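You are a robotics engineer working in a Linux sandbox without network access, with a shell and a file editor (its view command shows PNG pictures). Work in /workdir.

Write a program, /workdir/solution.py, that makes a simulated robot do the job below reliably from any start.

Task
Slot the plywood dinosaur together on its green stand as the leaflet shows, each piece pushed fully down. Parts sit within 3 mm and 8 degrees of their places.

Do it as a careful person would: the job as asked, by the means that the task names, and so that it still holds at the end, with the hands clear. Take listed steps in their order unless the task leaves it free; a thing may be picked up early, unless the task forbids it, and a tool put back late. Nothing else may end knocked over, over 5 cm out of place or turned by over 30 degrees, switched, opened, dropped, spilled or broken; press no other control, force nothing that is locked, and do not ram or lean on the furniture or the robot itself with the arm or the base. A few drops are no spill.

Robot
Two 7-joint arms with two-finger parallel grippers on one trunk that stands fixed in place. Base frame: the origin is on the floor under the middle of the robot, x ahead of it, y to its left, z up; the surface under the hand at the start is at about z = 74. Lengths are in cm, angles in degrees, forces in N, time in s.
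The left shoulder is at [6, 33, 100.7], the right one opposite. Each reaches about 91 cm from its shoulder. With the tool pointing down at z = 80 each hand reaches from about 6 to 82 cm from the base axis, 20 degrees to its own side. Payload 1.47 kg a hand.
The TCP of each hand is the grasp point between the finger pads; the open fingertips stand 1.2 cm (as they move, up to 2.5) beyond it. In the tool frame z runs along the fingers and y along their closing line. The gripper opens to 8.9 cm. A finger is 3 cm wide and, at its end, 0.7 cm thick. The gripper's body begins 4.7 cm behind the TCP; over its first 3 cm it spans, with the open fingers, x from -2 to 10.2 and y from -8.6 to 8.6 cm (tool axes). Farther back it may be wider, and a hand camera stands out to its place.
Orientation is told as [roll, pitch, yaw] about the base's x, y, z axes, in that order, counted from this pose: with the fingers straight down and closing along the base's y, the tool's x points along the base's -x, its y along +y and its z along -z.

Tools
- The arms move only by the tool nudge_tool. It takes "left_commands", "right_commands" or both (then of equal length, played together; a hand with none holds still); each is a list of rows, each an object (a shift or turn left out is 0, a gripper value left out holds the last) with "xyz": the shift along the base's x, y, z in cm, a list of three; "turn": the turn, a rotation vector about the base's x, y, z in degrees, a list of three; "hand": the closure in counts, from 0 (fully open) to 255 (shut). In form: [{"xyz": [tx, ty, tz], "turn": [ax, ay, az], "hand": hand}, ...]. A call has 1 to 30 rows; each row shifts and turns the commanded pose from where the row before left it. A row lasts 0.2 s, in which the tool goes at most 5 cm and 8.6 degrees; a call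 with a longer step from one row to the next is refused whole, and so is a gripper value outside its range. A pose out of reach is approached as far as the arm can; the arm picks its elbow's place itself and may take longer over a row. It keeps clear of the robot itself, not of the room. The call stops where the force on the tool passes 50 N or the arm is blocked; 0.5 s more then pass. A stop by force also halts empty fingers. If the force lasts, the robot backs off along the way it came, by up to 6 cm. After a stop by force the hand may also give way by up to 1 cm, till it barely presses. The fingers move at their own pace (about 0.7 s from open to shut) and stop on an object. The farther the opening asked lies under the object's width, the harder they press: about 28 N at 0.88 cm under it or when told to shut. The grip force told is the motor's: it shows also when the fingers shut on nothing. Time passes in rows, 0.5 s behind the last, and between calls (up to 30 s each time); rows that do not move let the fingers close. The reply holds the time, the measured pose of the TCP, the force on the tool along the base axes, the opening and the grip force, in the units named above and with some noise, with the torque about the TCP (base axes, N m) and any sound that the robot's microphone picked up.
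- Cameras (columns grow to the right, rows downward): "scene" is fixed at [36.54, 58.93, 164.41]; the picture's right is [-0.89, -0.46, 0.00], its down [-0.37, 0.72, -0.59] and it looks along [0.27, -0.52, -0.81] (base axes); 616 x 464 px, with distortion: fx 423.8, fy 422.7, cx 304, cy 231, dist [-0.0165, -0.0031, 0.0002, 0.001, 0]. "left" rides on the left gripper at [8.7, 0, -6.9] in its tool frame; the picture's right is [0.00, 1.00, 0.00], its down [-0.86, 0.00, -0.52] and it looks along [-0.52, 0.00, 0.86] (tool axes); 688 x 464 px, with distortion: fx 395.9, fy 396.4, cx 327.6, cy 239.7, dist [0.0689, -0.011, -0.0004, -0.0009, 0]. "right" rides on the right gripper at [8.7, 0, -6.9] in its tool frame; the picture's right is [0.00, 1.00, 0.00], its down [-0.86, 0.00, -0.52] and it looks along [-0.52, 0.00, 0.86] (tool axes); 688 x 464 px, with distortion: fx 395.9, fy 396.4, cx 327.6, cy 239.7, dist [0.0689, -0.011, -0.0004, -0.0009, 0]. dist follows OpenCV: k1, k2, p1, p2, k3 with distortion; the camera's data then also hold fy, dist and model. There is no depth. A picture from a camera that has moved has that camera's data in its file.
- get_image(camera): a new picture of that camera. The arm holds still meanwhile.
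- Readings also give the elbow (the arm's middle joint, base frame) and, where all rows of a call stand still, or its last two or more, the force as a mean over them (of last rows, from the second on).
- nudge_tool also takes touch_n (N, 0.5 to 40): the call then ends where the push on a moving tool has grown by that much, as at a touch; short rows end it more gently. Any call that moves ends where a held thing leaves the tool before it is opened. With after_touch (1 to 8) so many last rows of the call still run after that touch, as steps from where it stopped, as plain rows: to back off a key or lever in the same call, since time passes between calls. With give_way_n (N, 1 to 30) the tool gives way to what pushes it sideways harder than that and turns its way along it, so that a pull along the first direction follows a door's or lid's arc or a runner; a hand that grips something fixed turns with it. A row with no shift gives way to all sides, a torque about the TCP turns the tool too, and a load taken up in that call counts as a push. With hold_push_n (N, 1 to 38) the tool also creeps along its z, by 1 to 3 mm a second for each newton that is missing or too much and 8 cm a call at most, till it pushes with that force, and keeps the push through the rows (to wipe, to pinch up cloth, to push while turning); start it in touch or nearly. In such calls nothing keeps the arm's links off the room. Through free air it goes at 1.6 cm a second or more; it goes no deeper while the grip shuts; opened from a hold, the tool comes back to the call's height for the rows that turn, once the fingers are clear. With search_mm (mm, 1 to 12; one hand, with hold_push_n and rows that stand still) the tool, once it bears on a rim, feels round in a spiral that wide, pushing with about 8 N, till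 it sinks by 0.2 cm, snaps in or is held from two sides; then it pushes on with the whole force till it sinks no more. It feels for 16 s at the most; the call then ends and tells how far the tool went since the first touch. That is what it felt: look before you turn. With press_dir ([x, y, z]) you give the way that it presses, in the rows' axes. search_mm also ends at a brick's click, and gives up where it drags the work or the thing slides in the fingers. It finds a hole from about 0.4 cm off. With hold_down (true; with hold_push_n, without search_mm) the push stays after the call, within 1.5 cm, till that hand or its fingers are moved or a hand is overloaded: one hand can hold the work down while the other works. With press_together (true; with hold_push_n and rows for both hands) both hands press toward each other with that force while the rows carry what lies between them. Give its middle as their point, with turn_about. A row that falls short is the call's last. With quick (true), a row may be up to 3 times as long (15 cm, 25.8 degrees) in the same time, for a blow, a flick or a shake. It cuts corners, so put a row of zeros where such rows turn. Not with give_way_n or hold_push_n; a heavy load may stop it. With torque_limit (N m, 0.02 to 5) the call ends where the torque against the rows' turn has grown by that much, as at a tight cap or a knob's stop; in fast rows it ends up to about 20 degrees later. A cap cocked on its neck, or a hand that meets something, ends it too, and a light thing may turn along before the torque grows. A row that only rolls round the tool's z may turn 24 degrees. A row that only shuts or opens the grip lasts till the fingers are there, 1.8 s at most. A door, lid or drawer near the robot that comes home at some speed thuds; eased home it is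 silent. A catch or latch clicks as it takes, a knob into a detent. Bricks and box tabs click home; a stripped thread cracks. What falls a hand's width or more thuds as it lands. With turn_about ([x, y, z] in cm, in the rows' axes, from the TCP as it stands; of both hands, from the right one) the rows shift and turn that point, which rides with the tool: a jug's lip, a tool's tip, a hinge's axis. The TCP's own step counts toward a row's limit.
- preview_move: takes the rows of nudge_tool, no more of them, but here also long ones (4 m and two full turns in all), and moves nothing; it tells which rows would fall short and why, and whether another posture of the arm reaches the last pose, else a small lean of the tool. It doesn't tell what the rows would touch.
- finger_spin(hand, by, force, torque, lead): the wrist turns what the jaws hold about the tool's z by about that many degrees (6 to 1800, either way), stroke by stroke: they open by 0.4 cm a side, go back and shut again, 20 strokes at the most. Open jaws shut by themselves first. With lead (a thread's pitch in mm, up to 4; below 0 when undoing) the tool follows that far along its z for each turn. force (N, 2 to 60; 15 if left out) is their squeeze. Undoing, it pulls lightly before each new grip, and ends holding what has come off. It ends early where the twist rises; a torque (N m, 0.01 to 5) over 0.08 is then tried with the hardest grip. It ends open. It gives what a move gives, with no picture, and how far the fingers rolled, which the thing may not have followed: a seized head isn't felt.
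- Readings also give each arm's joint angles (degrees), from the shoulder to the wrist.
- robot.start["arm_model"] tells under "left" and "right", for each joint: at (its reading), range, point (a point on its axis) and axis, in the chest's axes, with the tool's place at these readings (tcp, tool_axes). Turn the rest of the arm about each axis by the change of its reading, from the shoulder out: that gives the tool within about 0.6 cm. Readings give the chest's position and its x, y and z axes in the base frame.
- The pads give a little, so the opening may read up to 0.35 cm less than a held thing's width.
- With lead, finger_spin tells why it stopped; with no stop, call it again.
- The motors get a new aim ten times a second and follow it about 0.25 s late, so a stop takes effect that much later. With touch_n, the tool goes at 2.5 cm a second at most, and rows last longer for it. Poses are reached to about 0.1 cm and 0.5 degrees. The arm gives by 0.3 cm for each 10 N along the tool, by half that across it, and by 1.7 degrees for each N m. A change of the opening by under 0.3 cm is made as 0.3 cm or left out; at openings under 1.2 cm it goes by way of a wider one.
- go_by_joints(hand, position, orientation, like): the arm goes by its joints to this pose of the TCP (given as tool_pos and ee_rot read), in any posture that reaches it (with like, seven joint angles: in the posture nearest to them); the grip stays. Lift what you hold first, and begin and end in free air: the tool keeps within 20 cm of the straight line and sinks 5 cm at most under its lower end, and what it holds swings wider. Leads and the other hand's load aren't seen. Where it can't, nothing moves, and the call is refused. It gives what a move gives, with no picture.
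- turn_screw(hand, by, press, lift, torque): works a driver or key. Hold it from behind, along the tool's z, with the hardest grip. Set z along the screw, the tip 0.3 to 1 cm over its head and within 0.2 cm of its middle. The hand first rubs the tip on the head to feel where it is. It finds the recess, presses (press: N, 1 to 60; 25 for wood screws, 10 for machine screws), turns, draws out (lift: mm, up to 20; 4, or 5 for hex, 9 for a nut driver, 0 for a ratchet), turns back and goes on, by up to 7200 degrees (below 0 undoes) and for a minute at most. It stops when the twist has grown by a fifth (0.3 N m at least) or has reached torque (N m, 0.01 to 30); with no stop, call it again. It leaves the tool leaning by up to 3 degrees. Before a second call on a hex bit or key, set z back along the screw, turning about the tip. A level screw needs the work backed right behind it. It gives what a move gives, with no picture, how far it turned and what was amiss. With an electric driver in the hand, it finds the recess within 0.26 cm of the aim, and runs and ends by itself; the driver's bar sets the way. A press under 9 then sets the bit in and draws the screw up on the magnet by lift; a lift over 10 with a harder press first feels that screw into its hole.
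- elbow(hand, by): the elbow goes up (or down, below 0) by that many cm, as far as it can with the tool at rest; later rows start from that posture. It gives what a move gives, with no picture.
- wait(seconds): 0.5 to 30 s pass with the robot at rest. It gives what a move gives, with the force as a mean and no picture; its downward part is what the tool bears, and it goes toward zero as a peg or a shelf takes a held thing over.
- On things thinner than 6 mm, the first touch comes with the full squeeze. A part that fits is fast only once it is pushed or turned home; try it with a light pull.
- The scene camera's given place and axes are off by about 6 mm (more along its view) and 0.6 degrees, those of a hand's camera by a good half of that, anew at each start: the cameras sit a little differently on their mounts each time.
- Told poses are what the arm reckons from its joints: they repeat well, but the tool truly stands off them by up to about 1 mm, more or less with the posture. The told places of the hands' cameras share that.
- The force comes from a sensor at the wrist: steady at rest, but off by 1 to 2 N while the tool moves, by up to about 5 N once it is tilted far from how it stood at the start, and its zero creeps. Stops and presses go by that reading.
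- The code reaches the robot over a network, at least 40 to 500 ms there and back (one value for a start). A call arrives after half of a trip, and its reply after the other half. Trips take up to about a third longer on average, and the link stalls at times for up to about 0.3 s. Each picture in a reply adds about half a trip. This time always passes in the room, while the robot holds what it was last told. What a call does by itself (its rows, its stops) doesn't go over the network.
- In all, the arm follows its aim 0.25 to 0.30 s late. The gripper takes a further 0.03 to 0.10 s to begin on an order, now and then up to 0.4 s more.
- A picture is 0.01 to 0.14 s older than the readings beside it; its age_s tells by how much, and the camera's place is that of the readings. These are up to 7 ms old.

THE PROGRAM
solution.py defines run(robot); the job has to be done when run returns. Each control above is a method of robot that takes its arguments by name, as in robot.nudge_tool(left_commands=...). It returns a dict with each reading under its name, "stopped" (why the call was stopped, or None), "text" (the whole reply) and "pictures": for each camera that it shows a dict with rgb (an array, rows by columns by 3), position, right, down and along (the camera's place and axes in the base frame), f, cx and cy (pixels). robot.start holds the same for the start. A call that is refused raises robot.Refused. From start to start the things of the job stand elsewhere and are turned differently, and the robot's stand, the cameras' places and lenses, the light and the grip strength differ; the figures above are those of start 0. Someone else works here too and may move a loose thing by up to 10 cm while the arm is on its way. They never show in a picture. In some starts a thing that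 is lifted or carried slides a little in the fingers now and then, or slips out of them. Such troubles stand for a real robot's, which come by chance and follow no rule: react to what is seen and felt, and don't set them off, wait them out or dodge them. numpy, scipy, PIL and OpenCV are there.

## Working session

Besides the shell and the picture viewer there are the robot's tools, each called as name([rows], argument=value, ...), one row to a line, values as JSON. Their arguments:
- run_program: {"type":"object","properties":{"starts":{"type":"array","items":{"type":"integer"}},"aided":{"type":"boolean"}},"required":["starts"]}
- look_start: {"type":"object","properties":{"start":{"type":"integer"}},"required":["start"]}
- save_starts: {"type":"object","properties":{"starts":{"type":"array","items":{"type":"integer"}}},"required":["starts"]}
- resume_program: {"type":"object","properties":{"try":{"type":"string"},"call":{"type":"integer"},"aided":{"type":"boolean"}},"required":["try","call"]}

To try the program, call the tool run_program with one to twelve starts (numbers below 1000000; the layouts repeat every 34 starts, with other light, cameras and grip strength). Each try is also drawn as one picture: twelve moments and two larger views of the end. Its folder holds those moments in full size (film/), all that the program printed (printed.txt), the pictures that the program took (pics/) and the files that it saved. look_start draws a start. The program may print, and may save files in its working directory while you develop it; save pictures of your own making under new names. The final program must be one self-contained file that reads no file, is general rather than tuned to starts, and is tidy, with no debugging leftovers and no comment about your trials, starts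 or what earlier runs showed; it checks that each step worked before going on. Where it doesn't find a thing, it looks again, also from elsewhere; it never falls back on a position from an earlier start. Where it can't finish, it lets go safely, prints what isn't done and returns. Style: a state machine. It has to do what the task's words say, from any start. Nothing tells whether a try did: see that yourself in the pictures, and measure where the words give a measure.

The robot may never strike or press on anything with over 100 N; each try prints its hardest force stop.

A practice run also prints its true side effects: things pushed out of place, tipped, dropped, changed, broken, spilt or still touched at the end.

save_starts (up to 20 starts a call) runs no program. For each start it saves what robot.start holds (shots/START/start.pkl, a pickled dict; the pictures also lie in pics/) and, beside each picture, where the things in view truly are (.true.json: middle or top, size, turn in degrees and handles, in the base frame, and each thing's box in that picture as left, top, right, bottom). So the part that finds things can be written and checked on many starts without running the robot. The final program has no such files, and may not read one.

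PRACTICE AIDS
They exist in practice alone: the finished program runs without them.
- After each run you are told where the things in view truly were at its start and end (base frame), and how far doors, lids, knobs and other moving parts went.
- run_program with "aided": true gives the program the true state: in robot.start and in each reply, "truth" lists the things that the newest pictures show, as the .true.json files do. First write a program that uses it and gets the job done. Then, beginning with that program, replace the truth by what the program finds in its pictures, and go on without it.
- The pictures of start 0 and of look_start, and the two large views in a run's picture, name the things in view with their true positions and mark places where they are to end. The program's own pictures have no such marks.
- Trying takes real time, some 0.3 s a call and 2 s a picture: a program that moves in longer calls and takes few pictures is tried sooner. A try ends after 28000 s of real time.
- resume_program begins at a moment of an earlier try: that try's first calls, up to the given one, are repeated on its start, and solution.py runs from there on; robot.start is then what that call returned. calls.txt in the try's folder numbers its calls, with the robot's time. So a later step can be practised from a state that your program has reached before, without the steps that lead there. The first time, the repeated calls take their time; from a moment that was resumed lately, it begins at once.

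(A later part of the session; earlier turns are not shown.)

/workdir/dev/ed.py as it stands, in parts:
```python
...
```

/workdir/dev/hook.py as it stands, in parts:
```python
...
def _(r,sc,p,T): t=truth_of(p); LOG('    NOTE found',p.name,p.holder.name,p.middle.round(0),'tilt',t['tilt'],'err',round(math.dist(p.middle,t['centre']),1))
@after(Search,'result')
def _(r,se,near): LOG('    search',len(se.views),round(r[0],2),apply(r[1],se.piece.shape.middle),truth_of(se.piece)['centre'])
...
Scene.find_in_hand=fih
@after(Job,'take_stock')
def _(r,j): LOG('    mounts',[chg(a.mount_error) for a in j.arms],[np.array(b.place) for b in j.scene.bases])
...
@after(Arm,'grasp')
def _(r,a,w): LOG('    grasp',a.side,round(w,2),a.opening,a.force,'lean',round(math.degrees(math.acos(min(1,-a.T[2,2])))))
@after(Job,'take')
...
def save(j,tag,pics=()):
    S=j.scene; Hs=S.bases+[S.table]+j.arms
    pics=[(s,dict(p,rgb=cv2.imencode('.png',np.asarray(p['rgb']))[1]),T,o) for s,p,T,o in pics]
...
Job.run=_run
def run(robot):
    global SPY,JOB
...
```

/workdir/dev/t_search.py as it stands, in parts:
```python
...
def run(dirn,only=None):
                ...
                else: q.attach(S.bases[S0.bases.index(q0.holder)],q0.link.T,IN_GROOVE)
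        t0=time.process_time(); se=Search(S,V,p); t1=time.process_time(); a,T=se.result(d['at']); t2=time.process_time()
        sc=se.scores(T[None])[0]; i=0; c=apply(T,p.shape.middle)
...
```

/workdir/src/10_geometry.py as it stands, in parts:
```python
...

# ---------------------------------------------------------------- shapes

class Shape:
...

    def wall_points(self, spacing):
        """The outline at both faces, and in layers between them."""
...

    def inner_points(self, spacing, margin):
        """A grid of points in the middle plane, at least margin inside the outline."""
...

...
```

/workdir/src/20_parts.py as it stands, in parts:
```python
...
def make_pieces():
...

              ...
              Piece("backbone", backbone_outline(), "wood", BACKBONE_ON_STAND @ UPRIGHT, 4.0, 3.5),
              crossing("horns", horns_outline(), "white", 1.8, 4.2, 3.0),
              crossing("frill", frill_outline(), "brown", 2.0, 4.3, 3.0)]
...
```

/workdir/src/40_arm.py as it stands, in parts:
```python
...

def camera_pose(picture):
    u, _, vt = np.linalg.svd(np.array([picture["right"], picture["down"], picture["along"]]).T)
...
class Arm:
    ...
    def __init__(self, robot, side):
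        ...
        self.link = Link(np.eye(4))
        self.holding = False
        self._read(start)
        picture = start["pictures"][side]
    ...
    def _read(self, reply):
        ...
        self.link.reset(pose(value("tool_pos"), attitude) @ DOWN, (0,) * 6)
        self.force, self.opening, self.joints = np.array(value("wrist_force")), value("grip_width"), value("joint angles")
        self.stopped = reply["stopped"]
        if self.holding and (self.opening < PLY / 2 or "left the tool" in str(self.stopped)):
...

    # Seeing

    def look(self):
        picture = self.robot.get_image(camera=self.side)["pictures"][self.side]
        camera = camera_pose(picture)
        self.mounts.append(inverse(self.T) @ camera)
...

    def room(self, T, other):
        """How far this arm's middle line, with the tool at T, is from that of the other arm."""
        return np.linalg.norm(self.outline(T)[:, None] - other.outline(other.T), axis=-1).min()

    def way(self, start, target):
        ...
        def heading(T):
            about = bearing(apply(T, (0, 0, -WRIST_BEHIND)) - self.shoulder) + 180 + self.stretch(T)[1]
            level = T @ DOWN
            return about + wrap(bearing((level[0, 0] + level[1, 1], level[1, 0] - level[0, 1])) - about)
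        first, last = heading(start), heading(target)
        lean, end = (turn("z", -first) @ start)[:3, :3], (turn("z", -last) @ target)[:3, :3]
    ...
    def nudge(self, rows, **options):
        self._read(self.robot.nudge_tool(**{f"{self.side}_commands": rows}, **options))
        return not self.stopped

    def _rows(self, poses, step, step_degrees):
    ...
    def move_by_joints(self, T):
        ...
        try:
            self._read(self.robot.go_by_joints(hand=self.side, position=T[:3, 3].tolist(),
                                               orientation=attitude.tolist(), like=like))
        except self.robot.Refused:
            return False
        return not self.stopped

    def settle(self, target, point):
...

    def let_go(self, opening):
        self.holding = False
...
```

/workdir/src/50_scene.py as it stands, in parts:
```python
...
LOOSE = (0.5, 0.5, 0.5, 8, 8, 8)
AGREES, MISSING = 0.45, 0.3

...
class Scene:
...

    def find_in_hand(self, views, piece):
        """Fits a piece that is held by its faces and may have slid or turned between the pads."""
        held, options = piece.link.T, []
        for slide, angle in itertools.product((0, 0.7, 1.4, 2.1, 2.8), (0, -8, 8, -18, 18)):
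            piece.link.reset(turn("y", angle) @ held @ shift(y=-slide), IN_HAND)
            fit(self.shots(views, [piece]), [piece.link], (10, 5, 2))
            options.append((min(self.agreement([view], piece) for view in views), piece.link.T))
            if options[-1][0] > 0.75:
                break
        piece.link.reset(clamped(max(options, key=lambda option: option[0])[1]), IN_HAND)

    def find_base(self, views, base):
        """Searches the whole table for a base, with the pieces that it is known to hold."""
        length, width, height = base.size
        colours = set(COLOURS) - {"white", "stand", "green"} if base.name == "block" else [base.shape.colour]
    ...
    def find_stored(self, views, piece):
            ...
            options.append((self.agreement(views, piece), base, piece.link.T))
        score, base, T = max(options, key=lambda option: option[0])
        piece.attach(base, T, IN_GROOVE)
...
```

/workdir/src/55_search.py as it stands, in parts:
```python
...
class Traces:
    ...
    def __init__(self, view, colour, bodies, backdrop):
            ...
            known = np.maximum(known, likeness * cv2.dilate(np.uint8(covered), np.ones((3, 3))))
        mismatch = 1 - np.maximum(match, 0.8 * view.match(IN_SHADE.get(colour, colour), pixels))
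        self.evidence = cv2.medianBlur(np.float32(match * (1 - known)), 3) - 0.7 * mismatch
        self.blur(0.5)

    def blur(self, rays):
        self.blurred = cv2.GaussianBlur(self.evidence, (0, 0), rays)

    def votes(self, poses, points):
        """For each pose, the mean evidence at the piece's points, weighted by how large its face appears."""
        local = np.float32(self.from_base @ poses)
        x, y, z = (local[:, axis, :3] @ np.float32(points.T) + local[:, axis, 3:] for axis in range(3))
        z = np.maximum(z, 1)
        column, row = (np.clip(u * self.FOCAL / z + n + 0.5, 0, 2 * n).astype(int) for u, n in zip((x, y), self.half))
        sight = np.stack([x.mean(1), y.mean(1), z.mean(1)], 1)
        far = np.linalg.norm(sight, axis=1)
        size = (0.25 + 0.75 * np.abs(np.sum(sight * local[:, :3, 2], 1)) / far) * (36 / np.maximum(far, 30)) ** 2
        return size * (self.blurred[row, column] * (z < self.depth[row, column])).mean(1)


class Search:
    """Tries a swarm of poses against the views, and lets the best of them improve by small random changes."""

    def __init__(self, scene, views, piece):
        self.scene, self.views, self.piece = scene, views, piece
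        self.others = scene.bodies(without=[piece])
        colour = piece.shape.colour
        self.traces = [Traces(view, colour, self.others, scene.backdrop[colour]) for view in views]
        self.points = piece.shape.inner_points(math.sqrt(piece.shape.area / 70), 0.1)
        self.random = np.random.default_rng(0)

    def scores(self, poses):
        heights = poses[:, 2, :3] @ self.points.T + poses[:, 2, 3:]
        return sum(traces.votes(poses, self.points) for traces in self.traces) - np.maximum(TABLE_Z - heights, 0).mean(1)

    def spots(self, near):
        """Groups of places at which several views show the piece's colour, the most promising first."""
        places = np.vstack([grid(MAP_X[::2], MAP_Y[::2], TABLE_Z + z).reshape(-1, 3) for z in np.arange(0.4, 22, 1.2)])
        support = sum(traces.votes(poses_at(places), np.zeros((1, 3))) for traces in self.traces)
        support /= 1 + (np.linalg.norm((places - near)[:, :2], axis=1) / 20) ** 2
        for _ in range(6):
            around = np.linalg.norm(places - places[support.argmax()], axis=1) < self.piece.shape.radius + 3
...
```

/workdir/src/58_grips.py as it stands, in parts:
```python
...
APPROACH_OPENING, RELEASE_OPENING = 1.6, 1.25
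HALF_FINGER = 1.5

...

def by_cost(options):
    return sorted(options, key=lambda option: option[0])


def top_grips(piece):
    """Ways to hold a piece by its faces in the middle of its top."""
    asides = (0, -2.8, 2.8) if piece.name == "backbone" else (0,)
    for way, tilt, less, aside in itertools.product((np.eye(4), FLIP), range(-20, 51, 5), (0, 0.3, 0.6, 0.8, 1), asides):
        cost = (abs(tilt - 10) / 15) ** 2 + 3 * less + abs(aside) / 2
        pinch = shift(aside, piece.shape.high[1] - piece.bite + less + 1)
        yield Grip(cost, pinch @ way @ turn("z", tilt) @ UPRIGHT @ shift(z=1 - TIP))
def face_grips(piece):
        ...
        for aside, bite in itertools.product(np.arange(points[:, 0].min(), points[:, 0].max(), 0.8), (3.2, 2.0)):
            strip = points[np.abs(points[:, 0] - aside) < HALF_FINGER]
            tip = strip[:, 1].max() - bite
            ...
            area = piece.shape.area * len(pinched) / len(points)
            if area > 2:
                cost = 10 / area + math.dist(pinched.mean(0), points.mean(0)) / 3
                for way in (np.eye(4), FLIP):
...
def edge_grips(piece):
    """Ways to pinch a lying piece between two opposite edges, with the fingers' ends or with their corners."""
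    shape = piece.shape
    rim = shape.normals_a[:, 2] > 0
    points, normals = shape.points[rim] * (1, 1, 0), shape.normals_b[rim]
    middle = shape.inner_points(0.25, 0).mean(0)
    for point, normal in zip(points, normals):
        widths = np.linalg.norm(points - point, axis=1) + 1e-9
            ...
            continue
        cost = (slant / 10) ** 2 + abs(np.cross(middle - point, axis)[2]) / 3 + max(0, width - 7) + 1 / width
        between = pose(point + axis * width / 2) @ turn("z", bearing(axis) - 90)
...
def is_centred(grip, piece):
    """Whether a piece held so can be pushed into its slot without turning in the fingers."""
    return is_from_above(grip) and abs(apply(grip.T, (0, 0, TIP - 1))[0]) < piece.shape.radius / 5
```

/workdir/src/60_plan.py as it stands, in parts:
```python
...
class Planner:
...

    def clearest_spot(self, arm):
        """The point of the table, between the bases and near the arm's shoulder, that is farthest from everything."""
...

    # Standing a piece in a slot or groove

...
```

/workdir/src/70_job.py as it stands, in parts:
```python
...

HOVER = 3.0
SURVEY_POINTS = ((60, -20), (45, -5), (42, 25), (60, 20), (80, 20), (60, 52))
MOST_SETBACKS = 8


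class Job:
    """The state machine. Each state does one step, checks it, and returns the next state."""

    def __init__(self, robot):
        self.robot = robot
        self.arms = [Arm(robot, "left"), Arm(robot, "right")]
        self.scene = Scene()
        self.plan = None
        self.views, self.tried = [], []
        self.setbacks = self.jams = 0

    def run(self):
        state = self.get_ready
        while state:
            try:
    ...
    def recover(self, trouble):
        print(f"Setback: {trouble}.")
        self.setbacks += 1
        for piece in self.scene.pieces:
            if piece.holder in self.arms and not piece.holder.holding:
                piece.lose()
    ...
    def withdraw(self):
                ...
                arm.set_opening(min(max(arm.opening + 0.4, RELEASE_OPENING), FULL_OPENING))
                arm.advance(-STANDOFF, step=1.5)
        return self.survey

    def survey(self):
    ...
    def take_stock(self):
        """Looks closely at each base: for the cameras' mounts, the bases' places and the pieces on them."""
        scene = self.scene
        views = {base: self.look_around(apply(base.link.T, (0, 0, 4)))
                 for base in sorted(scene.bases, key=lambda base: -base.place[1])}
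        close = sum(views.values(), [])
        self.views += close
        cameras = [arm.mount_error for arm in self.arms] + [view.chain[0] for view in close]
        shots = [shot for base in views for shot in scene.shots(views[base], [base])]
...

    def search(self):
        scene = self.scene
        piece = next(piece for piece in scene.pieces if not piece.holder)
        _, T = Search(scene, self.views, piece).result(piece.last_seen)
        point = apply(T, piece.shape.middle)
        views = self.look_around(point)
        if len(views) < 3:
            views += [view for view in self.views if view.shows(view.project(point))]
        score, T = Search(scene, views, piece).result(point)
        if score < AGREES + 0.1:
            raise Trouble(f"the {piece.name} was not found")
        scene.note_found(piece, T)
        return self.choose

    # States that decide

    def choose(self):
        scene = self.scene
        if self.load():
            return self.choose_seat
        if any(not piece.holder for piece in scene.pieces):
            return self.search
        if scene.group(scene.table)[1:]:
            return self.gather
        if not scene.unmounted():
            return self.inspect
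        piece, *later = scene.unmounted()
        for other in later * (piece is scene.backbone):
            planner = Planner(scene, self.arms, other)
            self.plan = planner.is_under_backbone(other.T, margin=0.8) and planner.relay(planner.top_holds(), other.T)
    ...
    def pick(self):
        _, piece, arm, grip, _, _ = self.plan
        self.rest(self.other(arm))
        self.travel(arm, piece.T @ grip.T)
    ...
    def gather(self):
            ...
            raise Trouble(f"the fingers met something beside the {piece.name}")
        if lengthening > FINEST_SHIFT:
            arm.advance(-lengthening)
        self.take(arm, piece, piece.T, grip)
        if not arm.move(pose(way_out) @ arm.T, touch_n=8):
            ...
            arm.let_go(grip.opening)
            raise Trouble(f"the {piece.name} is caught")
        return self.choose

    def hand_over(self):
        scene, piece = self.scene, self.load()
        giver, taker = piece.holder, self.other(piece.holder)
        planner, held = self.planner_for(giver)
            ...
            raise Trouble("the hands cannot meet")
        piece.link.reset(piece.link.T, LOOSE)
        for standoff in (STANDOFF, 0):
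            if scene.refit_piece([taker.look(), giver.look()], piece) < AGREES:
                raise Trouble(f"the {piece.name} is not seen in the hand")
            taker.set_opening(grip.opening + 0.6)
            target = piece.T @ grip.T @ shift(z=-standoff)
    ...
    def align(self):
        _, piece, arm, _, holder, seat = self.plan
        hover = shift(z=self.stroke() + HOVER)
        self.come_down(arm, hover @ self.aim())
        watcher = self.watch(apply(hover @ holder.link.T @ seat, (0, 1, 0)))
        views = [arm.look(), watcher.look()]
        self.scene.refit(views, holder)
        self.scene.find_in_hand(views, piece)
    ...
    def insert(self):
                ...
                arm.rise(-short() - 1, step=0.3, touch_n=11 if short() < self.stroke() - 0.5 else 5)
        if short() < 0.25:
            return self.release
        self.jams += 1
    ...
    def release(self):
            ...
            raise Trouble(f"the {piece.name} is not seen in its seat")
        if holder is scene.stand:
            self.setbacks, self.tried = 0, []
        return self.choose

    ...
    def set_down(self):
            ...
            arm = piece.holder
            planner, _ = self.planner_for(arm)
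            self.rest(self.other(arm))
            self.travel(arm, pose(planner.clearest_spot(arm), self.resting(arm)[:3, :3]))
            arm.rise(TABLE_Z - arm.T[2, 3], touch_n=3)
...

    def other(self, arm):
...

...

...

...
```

View /workdir/view/a.png

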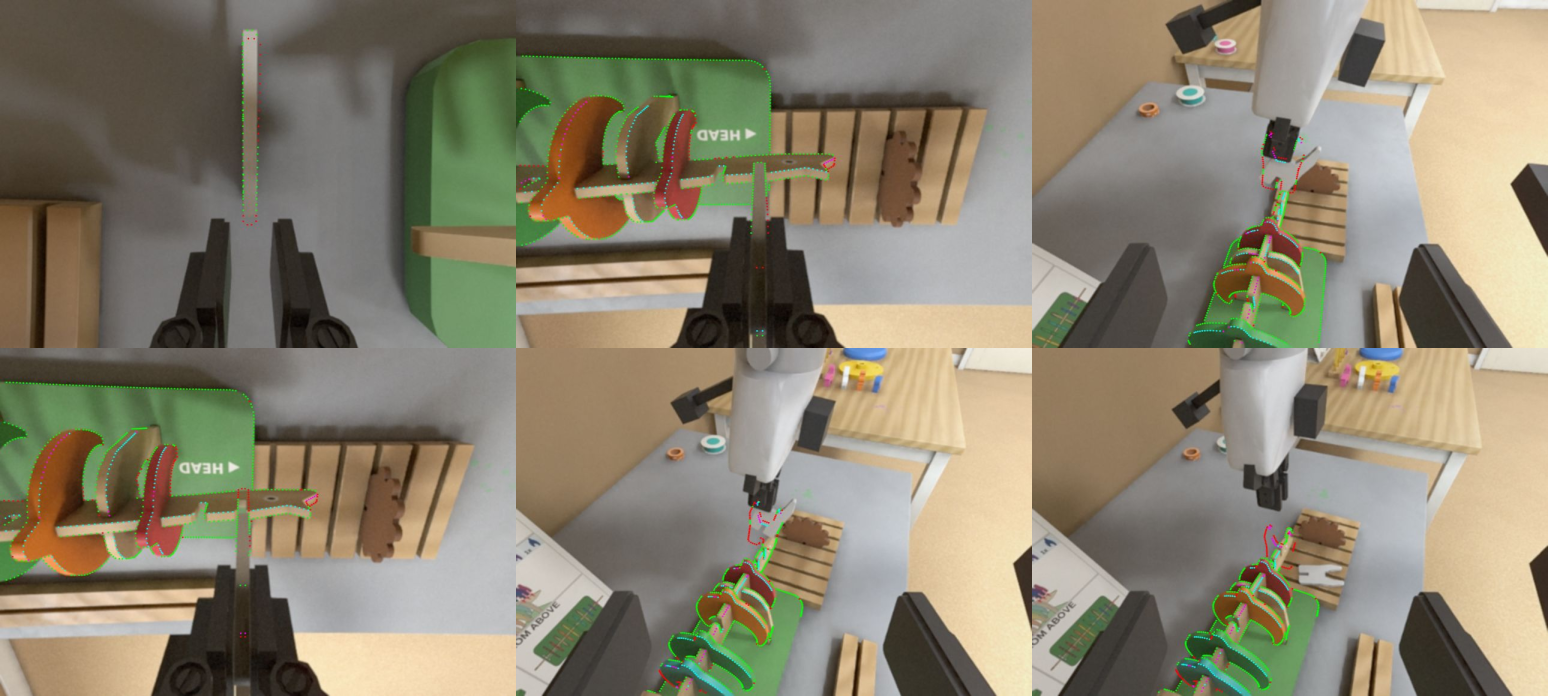

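```bash
cd /workdir && cp -r src src_v2 && python3 - <<'E'
exec(open('dev/ed.py').read())
between(SE,'        mismatch = 1 -',None,'''        mismatch = 1 - np.maximum(match, 0.8 * view.match(IN_SHADE.get(colour, colour), pixels))
        self.evidence = cv2.medianBlur(np.float32(match * (1 - known)), 3) - 0.7 * mismatch
        self.view, self.match, self.shade = view, match * (brightness > np.median(brightness) / 2), np.log(brightness)
        self.blur(0.5)

    def blur(self, rays):
        self.blurred = cv2.GaussianBlur(self.evidence, (0, 0), rays)

    def _rays(self, poses, points):
        """The ray of each point in each pose, and its weight: none if hidden, most on a near face that looks this way."""
        local = np.float32(self.from_base @ poses)
        x, y, z = (local[:, axis, :3] @ np.float32(points.T) + local[:, axis, 3:] for axis in range(3))
        z = np.maximum(z, 1)
        column, row = (np.clip(u * self.FOCAL / z + n + 0.5, 0, 2 * n).astype(int) for u, n in zip((x, y), self.half))
        sight = np.stack([x.mean(1), y.mean(1), z.mean(1)], 1)
        far = np.linalg.norm(sight, axis=1)
        size = (0.25 + 0.75 * np.abs(np.sum(sight * local[:, :3, 2], 1)) / far) * (36 / np.maximum(far, 30)) ** 2
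        return (row, column), size[:, None] * (z < self.depth[row, column])

    def votes(self, poses, points):
        """For each pose, the mean evidence at the piece's points."""
        rays, weights = self._rays(poses, points)
        return (self.blurred[rays] * weights).mean(1)

    def steps(self, poses, within, without):
        """For each pose, how much of the outline has a step in brightness across it."""
        (inner, weights), (outer, outer_weights) = self._rays(poses, within), self._rays(poses, without)
        steps = np.minimum(np.abs(self.shade[inner] - self.shade[outer]) / 0.12, 1)
        return (steps * self.match[inner] * np.minimum(weights, outer_weights)).mean(1)


class Search:
    """Tries a swarm of poses against the views, and lets the best of them improve by small random changes."""

    def __init__(self, scene, views, piece):
        self.scene, self.piece, shape = scene, piece, piece.shape
        self.others = scene.bodies(without=[piece])
        self.traces = [Traces(view, shape.colour, self.others, scene.backdrop[shape.colour]) for view in views]
        self.points = shape.inner_points(math.sqrt(shape.area / 70), 0.1)
        rim, outward = (array[::round(shape.radius / 2)] for array in shape.rim())
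        self.within, self.without = rim - 0.35 * outward, rim + 0.5 * outward
        self.random = np.random.default_rng(0)

    def scores(self, poses):
        heights = poses[:, 2, :3] @ self.points.T + poses[:, 2, 3:]
        return (sum(traces.votes(poses, self.points) + 0.5 * traces.steps(poses, self.within, self.without)
                    for traces in self.traces) - np.maximum(TABLE_Z - heights, 0).mean(1))

    def spots(self, near):
        """Groups of places at which several views show the piece's colour, the most promising first."""
        places = np.vstack([grid(MAP_X[::2], MAP_Y[::2], TABLE_Z + z).reshape(-1, 3) for z in np.arange(0.4, 22, 1.2)])
        support = sum(traces.votes(poses_at(places), np.zeros((1, 3))) for traces in self.traces)
        support /= 1 + (np.linalg.norm((places - near)[:, :2], axis=1) / 20) ** 2
        for _ in range(6):
            around = np.linalg.norm(places - places[support.argmax()], axis=1) < self.piece.shape.radius + 3
            yield places[around][np.argsort(-support[around])[:round(4 * self.piece.shape.area)]]
            support[around] = -1

    def seeds(self, places, count):
        """Random poses that each cover one of the places."""
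        attitudes = Rotation.from_quat(self.random.normal(size=(count, 4)))
        return poses_at(self.random.choice(places, count) - attitudes.apply(self.random.choice(self.points, count)),
                        attitudes)

    def varied(self, poses, sigma, reach, tries):
        """For each pose, some that lie within about `reach` of it, in the proportions of sigma."""
        shape = self.piece.shape
        levers = np.linalg.norm(self.points.std(0) * (1 - np.eye(3)), axis=1)
        steps = self.random.normal(size=(len(poses), tries, 6)) * np.linspace(0, reach, tries)[:, None]
        shifts, turns = np.split(steps.reshape(-1, 6) * sigma, 2, axis=1)
        turns = Rotation.from_rotvec(turns / max(sigma[3:]) / levers)
        changes = poses_at(shifts / max(sigma[:3]) + shape.middle - turns.apply(shape.middle), turns)
        return poses[:, None] @ changes.reshape(-1, tries, 4, 4)

    def best_distinct(self, poses, count):
        poses = poses[np.argsort(-self.scores(poses))[:5 * count]]
        marks = np.array([[apply(T @ way, self.points[::6]) for way in self.piece.turns] for T in poses])
        kept = []
        for i in range(len(poses)):
            if np.linalg.norm(marks[kept] - marks[i, 0], axis=-1).mean(-1).min(initial=9) > 0.8:
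                kept.append(i)
        return poses[kept[:count]]

    def fitted(self, T, sigma):
        """How well the edges agree with the pictures once the pose is fitted to them, and that pose."""
        body = Body(self.piece.shape, Link(T, sigma))
        shots = [(traces.view, [body], self.others) for traces in self.traces]
        fit(shots, list(body.chain), (8, 5, 3, 2))
        inside = np.any([other.shape.holds(apply(inverse(other.T) @ body.T, self.points)) for other in self.others], 0)
        return agreement(shots) * (1 - inside.mean()), body.T

    def outcomes(self, poses, sigma):
        for count, blur, reach in ((300, 3, 1.5), (100, 2, 1.0), (40, 1.2, 0.5), (20, 0.7, 0.25)):
            for traces in self.traces:
                traces.blur(blur)
            poses = self.best_distinct(poses, count)
            for _ in range(8):
                trials = self.varied(poses, sigma, reach, 24)
                poses = trials[np.arange(len(poses)), self.scores(np.vstack(trials)).reshape(len(poses), -1).argmax(1)]
        return [self.fitted(T, sigma) for T in self.best_distinct(poses, 8)]

    def on_table(self, near):
        """The best outcome for a piece that stands in a groove or slot, or lies anywhere."""
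        piece, every = self.piece, self.traces
        standing = np.array([base.link.T @ seat @ shift(aside) for base, seat in self.scene.parking_places(piece)
                             for aside in np.arange(-5, 5, 0.25)] + [self.scene.as_mounted(piece).T])
        options = [self.fitted(T, IN_GROOVE) for T in self.best_distinct(standing, round(piece.shape.radius))]
        for places in self.spots(near):
            if best_of(options)[0] > 0.85:
                break
            self.traces = sorted(every, key=lambda traces: traces.view.distance(places[0]))[:8]
            options += self.outcomes(self.seeds(places, 30000), LOOSE)
        return best_of(options)

    def in_hand(self, sigma):
        """The best outcome for a held piece that has slid, or has turned about the line between the pads."""
        pinch = self.piece.holder.T @ shift(z=TIP - 0.5)
        turned = np.array([pinch @ turn("y", angle) @ inverse(pinch) @ self.piece.T for angle in range(-70, 71, 2)])
        return best_of(self.outcomes(np.vstack(self.varied(turned, sigma, 2, 200)), sigma))
''')
between(GR,'def by_cost','def top_grips','')
sub(G,'''# ---------------------------------------------------------------- shapes
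''','''def by_cost(options):
    return sorted(options, key=lambda option: option[0])


def best_of(options):
    return max(options, key=lambda option: option[0])


# ---------------------------------------------------------------- shapes
''')
between(G,'    def wall_points','    def inner_points','''    def holds(self, points):
        return (self.box_distance(points) < 0) & (self.outline_distance(points) < 0)

    def rim(self):
        """Points on the outline in the middle plane, and the outward normals there."""
        top = self.normals_a[:, 2] > 0
        return self.points[top] - (0, 0, self.high[2] - self.middle[2]), self.normals_b[top]

    def wall_points(self, spacing):
        """The outline at both faces, and in layers between them."""
        half = self.high[2] - self.middle[2]
        return np.vstack([self.rim()[0] + (0, 0, z) for z in np.linspace(-half, half, 2 + int(2 * half / spacing))])

''')
sub(GR,'''    shape = piece.shape
    rim = shape.normals_a[:, 2] > 0
    points, normals = shape.points[rim] * (1, 1, 0), shape.normals_b[rim]
    middle = shape.inner_points(0.25, 0).mean(0)
''','''    points, normals = piece.shape.rim()
    middle = piece.shape.inner_points(0.25, 0).mean(0)
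''')
sub(GR,'cost = (slant / 10) ** 2','cost = (slant / 7) ** 2')
sub(GR,'''    asides = (0, -2.8, 2.8) if piece.name == "backbone" else (0,)
''','''    asides = {"backbone": (0, -2.8, 2.8), "horns": (-0.8, 0.8)}.get(piece.name, (0,))
''')
sub(GR,'HALF_FINGER = 1.5','HALF_PAD = 1.1')
sub(GR,'< HALF_FINGER]','< HALF_PAD]')
sub(GR,'''            if area > 2:
                cost = 10 / area''','''            if area > 1.5:
                cost = 8 / area''')
sub(GR,'< piece.shape.radius / 5','< max(1.2, piece.shape.radius / 5)')
sub(PA,'"white", 1.8, 4.2, 3.0)','"white", 1.8, 4.2, 3.3)')
sub(V,'''    @staticmethod
    def sample(''','''    def distance(self, point):
        """From the camera to the point; infinite if that is outside the picture."""
        return math.dist(self.T[:3, 3], point) if self.shows(self.project(point)) else math.inf

    @staticmethod
    def sample(''')
between(S,'    def find_in_hand','    def find_base','''    def find_in_hand(self, views, piece):
        """Fits a held piece, which may have slid or turned between the pads. Tells how far a point of it has moved."""
        arm, before = piece.holder, piece.T
        sigma = IN_HAND if arm.holds_faces() else LOOSE
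        piece.attach(arm, piece.link.T, sigma)
        score = self.refit_piece(views, piece)
        if min(self.agreement([view], piece) for view in views) < 0.7:
            other_score, T = Search(self, views, piece).in_hand(sigma)
            if other_score > max(score, AGREES) + 0.1:
                piece.attach(arm, inverse(arm.T) @ T, sigma)
        piece.attach(arm, clamped(piece.link.T) if arm.holds_faces() else piece.link.T, sigma)
        return np.linalg.norm(apply(piece.T - before, piece.shape.points), axis=1).max()

''')
sub(S,'score, base, T = max(options, key=lambda option: option[0])','score, base, T = best_of(options)')
sub(A,'''        self.force, self.opening, self.joints = np.array(value("wrist_force")), value("grip_width"), value("joint angles")
''','''        self.opening, self.joints = value("grip_width"), value("joint angles")
''')
sub(A,'''        picture = self.robot.get_image(camera=self.side)["pictures"][self.side]
''','''        reply = self.robot.get_image(camera=self.side)
        self._read(reply)
        picture = reply["pictures"][self.side]
''')
sub(A,'''    def let_go(self''','''    def holds_faces(self):
        return self.opening < 1.4 * PLY

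    def let_go(self''')
sub(H,"a.opening,a.force,","a.opening,SPY.last[a.side+'_wrist_force'],")
between(H,"@after(Search,'result')","@after(Job,'take_stock')","""@after(Search,'on_table')
def _(r,se,near): LOG('    search',round(r[0],2),apply(r[1],se.piece.shape.middle),truth_of(se.piece)['centre'])
@after(Search,'in_hand')
def _(r,se,sg): LOG('    NOTE in_hand search',round(r[0],2),'vs',[round(se.scene.agreement([t.view],se.piece),2) for t in se.traces]); save(JOB,f'{SPY.n:04d}_inhand',[t.view.raw for t in se.traces])
@after(Scene,'find_in_hand')
def _(r,sc,views,p):
    e=math.dist(p.middle,truth_of(p)['centre']) if SPY.truth else 0
    if r>.6 or e>.4: LOG('    NOTE slid',p.name,round(r,1),'err',round(e,1))
""")
sub('dev/t_search.py','se.result(','se.on_table(')
E
ls runs/00[2-8]*/*.pkl | head -3; python3 - <<'E'
import pickle,glob
f=sorted(glob.glob('/workdir/runs/00[2-8]*/*.pkl'))[0]; d=pickle.load(open(f,'rb')); print(d.keys()); print(d['text'][:300])
E
```

```text
runs/004_start0/leaf0.pkl
runs/005_start0/leaf0.pkl
runs/005_start0/leaf1.pkl
dict_keys(['stopped', 'text', 'taken', 'truth', 'pictures'])
taken
```

```bash
cd /workdir && python3 - <<'E'
exec(open('dev/ed.py').read())
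sub(A,'''        reply = self.robot.get_image(camera=self.side)
        self._read(reply)
        picture = reply["pictures"][self.side]
''','''        picture = self.robot.get_image(camera=self.side)["pictures"][self.side]
''')
between(A,'        self.stopped = reply["stopped"]','    # Seeing','''
    def _call(self, tool, **arguments):
        """Runs one of the robot's moves and checks that neither hand has lost its piece; False if it was stopped."""
        reply = tool(**arguments)
        self._read(reply)
        for arm in (self, self.other):
            has_left = all(words in str(reply["stopped"]) for words in (f"{arm.side} hand", "left the tool"))
            if arm.holding and (has_left or reply[f"{arm.side}_grip_width"] < PLY / 2):
                arm.holding = False
                arm._read(reply)
                raise Trouble(f"the piece slipped out of the {arm.side} hand")
        return not reply["stopped"]

''')
sub(A,'''        self._read(self.robot.nudge_tool(**{f"{self.side}_commands": rows}, **options))
        return not self.stopped
''','''        return self._call(self.robot.nudge_tool, **{f"{self.side}_commands": rows}, **options)
''')
sub(A,'''            self._read(self.robot.go_by_joints(hand=self.side, position=T[:3, 3].tolist(),
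                                               orientation=attitude.tolist(), like=like))
        except self.robot.Refused:
            return False
        return not self.stopped
''','''            return self._call(self.robot.go_by_joints, hand=self.side, position=T[:3, 3].tolist(),
                              orientation=attitude.tolist(), like=like)
        except self.robot.Refused:
            return False
''')
sub(A,'''        self.holding = False
        self._read(start)''','''        self.other, self.holding = None, False
        self._read(start)''')
sub(A,'''    def room(self, T, other):''','''    def room(self, T):''')
sub(A,'other.outline(other.T)','self.other.outline(self.other.T)')
s=open(J).read()
import re
s=s.replace('self.other(piece.holder)','piece.holder.other').replace('self.other(arm)','arm.other')
open(J,'w').write(s)
between(J,'    def other(self, arm):','    def load(','')
between(J,'HOVER = 3.0','    def run(self)','''HOVER = 3.0
SURVEY_POINTS = ((60, -20), (45, -5), (42, 25), (60, 20), (80, 20), (60, 52))
MOST_SETBACKS, MOST_GRIPS = 8, 20


class Job:
    """The state machine. Each state does one step, checks it, and returns the next state."""

    def __init__(self, robot):
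        self.robot = robot
        self.arms = left, right = Arm(robot, "left"), Arm(robot, "right")
        left.other, right.other = right, left
        self.scene = Scene()
        self.plan = None
        self.views, self.tried = [], []
        self.fewest_unmounted = len(self.scene.pieces)
        self.setbacks = self.grips = self.jams = 0

''')
sub(J,'''        self.setbacks += 1
''','''        self.setbacks += 1
        self.views = []
''')
sub(J,'''                arm.advance(-STANDOFF, step=1.5)
        return self.survey
''','''                arm.advance(-STANDOFF, step=1.5)
        return self.examine if self.load() else self.survey
''')
between(J,'    def search(self)','    # States that decide','''    def search(self):
        scene = self.scene
        piece = next(piece for piece in scene.pieces if not piece.holder)
        _, T = Search(scene, self.views, piece).on_table(piece.last_seen)
        point = apply(T, piece.shape.middle)
        views = sorted(self.views + self.look_around(point), key=lambda view: view.distance(point))
        closer = Search(scene, views[:8], piece)
        score, T = best_of([closer.fitted(T, LOOSE), closer.on_table(point)])
        if score < FOUND:
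            raise Trouble(f"the {piece.name} was not found")
        scene.note_found(piece, T)
        return self.choose

    def examine(self):
        """Lifts the held piece clear of what is below, and finds how it hangs in the fingers."""
        piece = self.load()
        arm = piece.holder
        for _ in range(3):
            planner, grip = self.planner_for(arm)
            self.follow(arm, planner.route(arm, arm.T, arm.T, grip) or [arm.T], step=2)
            views = [arm.look()]
            if arm.holds_faces() or self.scene.agreement(views, piece) < AGREES:
                self.post_watcher(arm.other, piece.middle, piece.T[:3, 2])
                views = self.look_with_both(arm)
            if self.scene.find_in_hand(views, piece) < 1.5:
                break
        return self.choose if self.views else self.survey

''')
sub(S,'AGREES, MISSING = 0.45, 0.3','FOUND, AGREES, MISSING = 0.55, 0.45, 0.3')
sub(J,'''            raise Trouble(f"the {piece.name} is caught")
        return self.choose
''','''            raise Trouble(f"the {piece.name} is caught")
        return self.examine
''')
sub(J,'''        if lengthening > FINEST_SHIFT:
            arm.advance(-lengthening)
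''','''        if lengthening > 0.3:
            arm.advance(0.15 - lengthening)
''')
sub(J,'''        piece.link.reset(piece.link.T, LOOSE)
        for standoff in (STANDOFF, 0):
            if scene.refit_piece([taker.look(), giver.look()], piece) < AGREES:
''','''        for standoff in (STANDOFF, 0):
            piece.attach(giver, piece.link.T, LOOSE)
            if scene.refit_piece(self.look_with_both(taker), piece) < AGREES:
''')
sub(J,'''        watcher = self.watch(apply(hover @ holder.link.T @ seat, (0, 1, 0)))
        views = [arm.look(), watcher.look()]
''','''        self.post_watcher(arm.other, apply(piece.T, (0, 1, 0)), piece.T[:3, 2])
        views = self.look_with_both(arm)
''')
sub(J,'''        _, piece, arm, _, holder, seat = self.plan
        hover = shift(z=self.stroke() + HOVER)
        self.come_down(arm, hover @ self.aim())
''','''        _, piece, arm, _, holder, _ = self.plan
        self.come_down(arm, shift(z=self.stroke() + HOVER) @ self.aim())
''')
sub(J,'''        if short() < 0.25:
            return self.release''','''        if -0.6 < short() < 0.25:
            return self.release''')
sub(J,'views = [arm.look(), arm.other.look()]','views = self.look_with_both(arm)')
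sub(J,'''        if holder is scene.stand:
            self.setbacks, self.tried = 0, []
''','''        if len(scene.unmounted()) < self.fewest_unmounted:
            self.fewest_unmounted -= 1
            self.setbacks, self.grips, self.tried = 0, 0, []
''')
sub(J,'''            planner, _ = self.planner_for(arm)
            self.rest(arm.other)
            self.travel(arm, pose(planner.clearest_spot(arm), self.resting(arm)[:3, :3]))
''','''            planner, grip = self.planner_for(arm)
            self.rest(arm.other)
            targets = (pose(spot, self.resting(arm)[:3, :3]) for spot in planner.clear_spots())
            self.travel(arm, next((T for T in targets if arm.reaches(T) and planner.route(arm, T, T, grip)), arm.T))
''')
between(PL,'    def clearest_spot','    # Standing a piece','''    def clear_spots(self):
        """Points of the table between the bases, those first that are farthest from everything."""
        taken = np.vstack([apply(body.T, body.shape.points[::5]) for body in self.obstacles])
        spots = np.vstack([np.linspace(a.link.T[:3, 3], b.link.T[:3, 3], 20)
                           for a, b in itertools.combinations(self.scene.bases, 2)])
        return spots[np.argsort(-np.linalg.norm((spots[:, None] - taken)[..., :2], axis=-1).min(1))]

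''')
sub(J,'''        held = inverse(arm.T) @ T
        if not''','''        self.grips += 1
        held = inverse(arm.T) @ T
        if not''')
sub(J,'''        scene = self.scene
        if self.load():
            return self.choose_seat
''','''        scene = self.scene
        if self.grips > MOST_GRIPS:
            return self.set_down
        if self.load():
            return self.choose_seat
''')
sub(J,'''        if not arm.move_by_joints(end):
            return False
''','''        straight = planner.aloft(arm, pointing_down(start), grip)
        if not (arm.move_by_joints(end) or gap(start, straight)[1] > 30 and arm.move_by_joints(straight)
                and arm.move_by_joints(end)):
            return False
''')
sub(A,'''def camera_pose(''','''def pointing_down(T):
    """The nearest tool pose with the fingers straight down."""
    level = T @ DOWN
    return shift(*T[:3, 3]) @ turn("z", bearing((level[0, 0] + level[1, 1], level[1, 0] - level[0, 1]))) @ DOWN


def camera_pose(''')
sub(A,'''            level = T @ DOWN
            return about + wrap(bearing((level[0, 0] + level[1, 1], level[1, 0] - level[0, 1])) - about)
''','''            return about + wrap(bearing(-pointing_down(T)[:, 0]) - about)
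''')
between(J,'    def watch(self','def run(robot)','''    def post_watcher(self, watcher, point, normal):
        """Brings the free hand's camera to where it sees the face of the held piece."""
        ahead = bearing(point - watcher.shoulder)
        options = []
        for swing, tilt, distance in itertools.product(range(-40, 41, 10), (65, 75), (30, 36, 42, 50, 60)):
            target = watcher.sighting(point, distance, ahead + swing + 180, tilt)
            askew = abs(wrap(2 * (ahead + swing - bearing(normal)))) / 2
            if watcher.reaches(target, spare=5) and watcher.room(target) > 18:
                options.append(((askew / 30) ** 2 + (swing / 40) ** 2 + distance / 10 - tilt / 20, target))
        watcher.set_opening(FULL_OPENING)
        for _, target in by_cost(options)[self.setbacks % 3 + self.jams % 3:16:2]:
            if gap(watcher.T, target)[0] < 3 or self.swing(watcher, target):
                break

    @staticmethod
    def look_with_both(arm):
        views = [arm.look(), arm.other.look()]
        views[0].blinds = views[1].blinds = views[0].blinds + views[1].blinds
        return views


''')
s=open(H).read().replace('[S.table]+j.arms','[S.table,*j.arms]'); open(H,'w').write(s)
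s=open('dev/st.py').read().replace('[S.table]+j.arms','[S.table,*j.arms]'); open('dev/st.py','w').write(s)
E
./build.sh dev/hook.py dev/drop3.py; export OMP_NUM_THREADS=1 OPENBLAS_NUM_THREADS=1; (python3 dev/t_search.py 017_start8 017_start5 017_start6 > /tmp/a.txt 2>&1 & python3 dev/t_search.py 017_start7 017_start9 017_start22 > /tmp/b.txt 2>&1; wait); cat /tmp/a.txt /tmp/b.txt | sed 's/rank 0 //'
```

```text
2.7470829486846924
8_05 red rib 7 agree 0.94 score 2.45 err 0.07 tilt 1/1 t 1.8+5.0 
8_06 teal rib 7 agree 0.90 score 5.81 err 0.06 tilt 85/85 t 1.8+4.8 
8_07 green rib 8 agree 0.89 score 2.61 err 0.11 tilt 0/0 t 2.0+1.7 
8_08 yellow rib 7 agree 0.89 score 2.16 err 0.09 tilt 138/138 t 1.9+5.4 
8_10 purple rib 5 agree 0.92 score 1.81 err 0.08 tilt 0/0 t 1.2+4.0 
8_12 horns 7 agree 0.23 score 0.00 err 71.18 tilt 0/1 t 1.9+31.4 <<<
8_13 frill 8 agree 0.92 score 4.71 err 0.04 tilt 106/106 t 2.2+6.1 
2.4430861473083496
5_01 front legs 8 agree 0.97 score 4.50 err 0.03 tilt 71/71 t 2.1+7.3 
5_02 hind legs 7 agree 0.97 score 3.41 err 0.07 tilt 44/45 t 2.0+6.5 
5_03 backbone 7 agree 0.90 score 1.45 err 0.24 tilt 4/4 t 1.8+8.6 
5_04 orange rib 6 agree 0.81 score 2.77 err 0.08 tilt 8/8 t 1.6+22.4 
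5_05 red rib 7 agree 0.96 score 5.86 err 0.09 tilt 90/90 t 1.8+4.9 
5_08 yellow rib 8 agree 0.99 score 6.77 err 0.07 tilt 90/90 t 2.1+5.6 
5_10 purple rib 4 agree 0.92 score 2.27 err 0.07 tilt 28/27 t 1.0+3.1 
5_11 blue rib 7 agree 0.92 score 2.45 err 0.05 tilt 120/121 t 1.8+4.6 
5_13 frill 8 agree 0.94 score 6.23 err 0.14 tilt 90/90 t 2.1+5.5 
2.511040449142456
6_01 front legs 6 agree 0.94 score 1.22 err 0.10 tilt 0/0 t 1.5+1.4 
6_02 hind legs 2 agree 0.56 score 0.08 err 104.76 tilt 3/75 t 0.5+11.7 <<<
6_03 backbone 7 agree 0.93 score 4.07 err 0.13 tilt 110/110 t 1.8+8.9 
6_05 red rib 6 agree 0.85 score 1.87 err 0.08 tilt 0/0 t 1.6+23.5 
6_07 green rib 8 agree 0.99 score 6.38 err 0.21 tilt 90/90 t 2.0+5.7 
6_08 yellow rib 5 agree 0.81 score 3.33 err 0.20 tilt 25/25 t 1.3+19.9 
6_09 pink rib 6 agree 0.92 score 1.54 err 0.16 tilt 1/1 t 1.6+0.9 
6_10 purple rib 6 agree 0.78 score 1.28 err 0.10 tilt 0/0 t 1.6+24.0 
6_11 blue rib 6 agree 0.93 score 5.95 err 0.24 tilt 100/100 t 1.5+3.4 
2.679494857788086
7_01 front legs 3 agree 0.56 score 0.00 err 185.18 tilt 1/0 t 0.7+13.8 <<<
7_02 hind legs 8 agree 0.98 score 5.31 err 0.07 tilt 99/100 t 2.2+6.7 
7_03 backbone 8 agree 0.94 score 3.90 err 0.10 tilt 89/90 t 2.0+10.2 
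7_04 orange rib 8 agree 0.98 score 5.68 err 0.06 tilt 101/101 t 2.2+5.2 
7_05 red rib 6 agree 0.99 score 5.48 err 0.07 tilt 90/90 t 1.7+4.6 
7_06 teal rib 7 agree 0.98 score 6.51 err 0.05 tilt 89/89 t 1.9+5.0 
7_07 green rib 7 agree 0.98 score 6.12 err 0.07 tilt 100/100 t 1.9+5.3 
7_08 yellow rib 7 agree 0.93 score 2.63 err 0.09 tilt 0/0 t 1.9+1.6 
7_09 pink rib 8 agree 0.91 score 2.51 err 0.11 tilt 0/0 t 2.5+1.2 
7_10 purple rib 7 agree 0.97 score 6.77 err 0.01 tilt 90/90 t 2.0+5.1 
7_11 blue rib 6 agree 0.95 score 4.87 err 0.19 tilt 100/100 t 1.6+3.9 
7_12 horns 7 agree 0.97 score 2.29 err 0.05 tilt 1/1 t 1.8+11.0 
7_13 frill 8 agree 0.85 score 5.39 err 0.07 tilt 109/109 t 2.1+28.2 
2.6017019748687744
9_05 red rib 6 agree 0.93 score 2.06 err 0.06 tilt 0/0 t 1.6+1.1 
9_06 teal rib 7 agree 0.90 score 2.56 err 0.02 tilt 2/2 t 1.9+5.2 
9_07 green rib 8 agree 0.98 score 5.29 err 0.08 tilt 89/89 t 2.2+5.6 
9_08 yellow rib 8 agree 0.97 score 7.09 err 0.10 tilt 89/89 t 2.1+5.5 
9_09 pink rib 8 agree 0.94 score 4.68 err 0.02 tilt 44/45 t 2.2+4.8 
9_13 frill 7 agree 0.95 score 5.74 err 0.08 tilt 91/90 t 1.9+5.1 
2.4713103771209717
22_04 orange rib 3 agree 0.87 score 0.02 err 93.12 tilt 0/90 t 0.8+0.5 <<<
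22_05 red rib 7 agree 0.99 score 5.81 err 0.17 tilt 91/90 t 1.8+4.9 
22_06 teal rib 8 agree 0.83 score 3.52 err 0.23 tilt 16/17 t 2.1+29.9 
22_07 green rib 7 agree 0.92 score 1.66 err 0.11 tilt 20/20 t 1.8+5.6 
22_08 yellow rib 8 agree 0.95 score 7.77 err 0.25 tilt 90/90 t 2.2+5.7 
22_09 pink rib 8 agree 0.92 score 6.07 err 0.24 tilt 61/60 t 2.2+4.8 
22_10 purple rib 7 agree 0.94 score 4.85 err 0.27 tilt 90/90 t 1.9+4.6 
22_11 blue rib 5 agree 0.75 score 1.24 err 0.15 tilt 0/0 t 1.3+18.1 smoke ok
```

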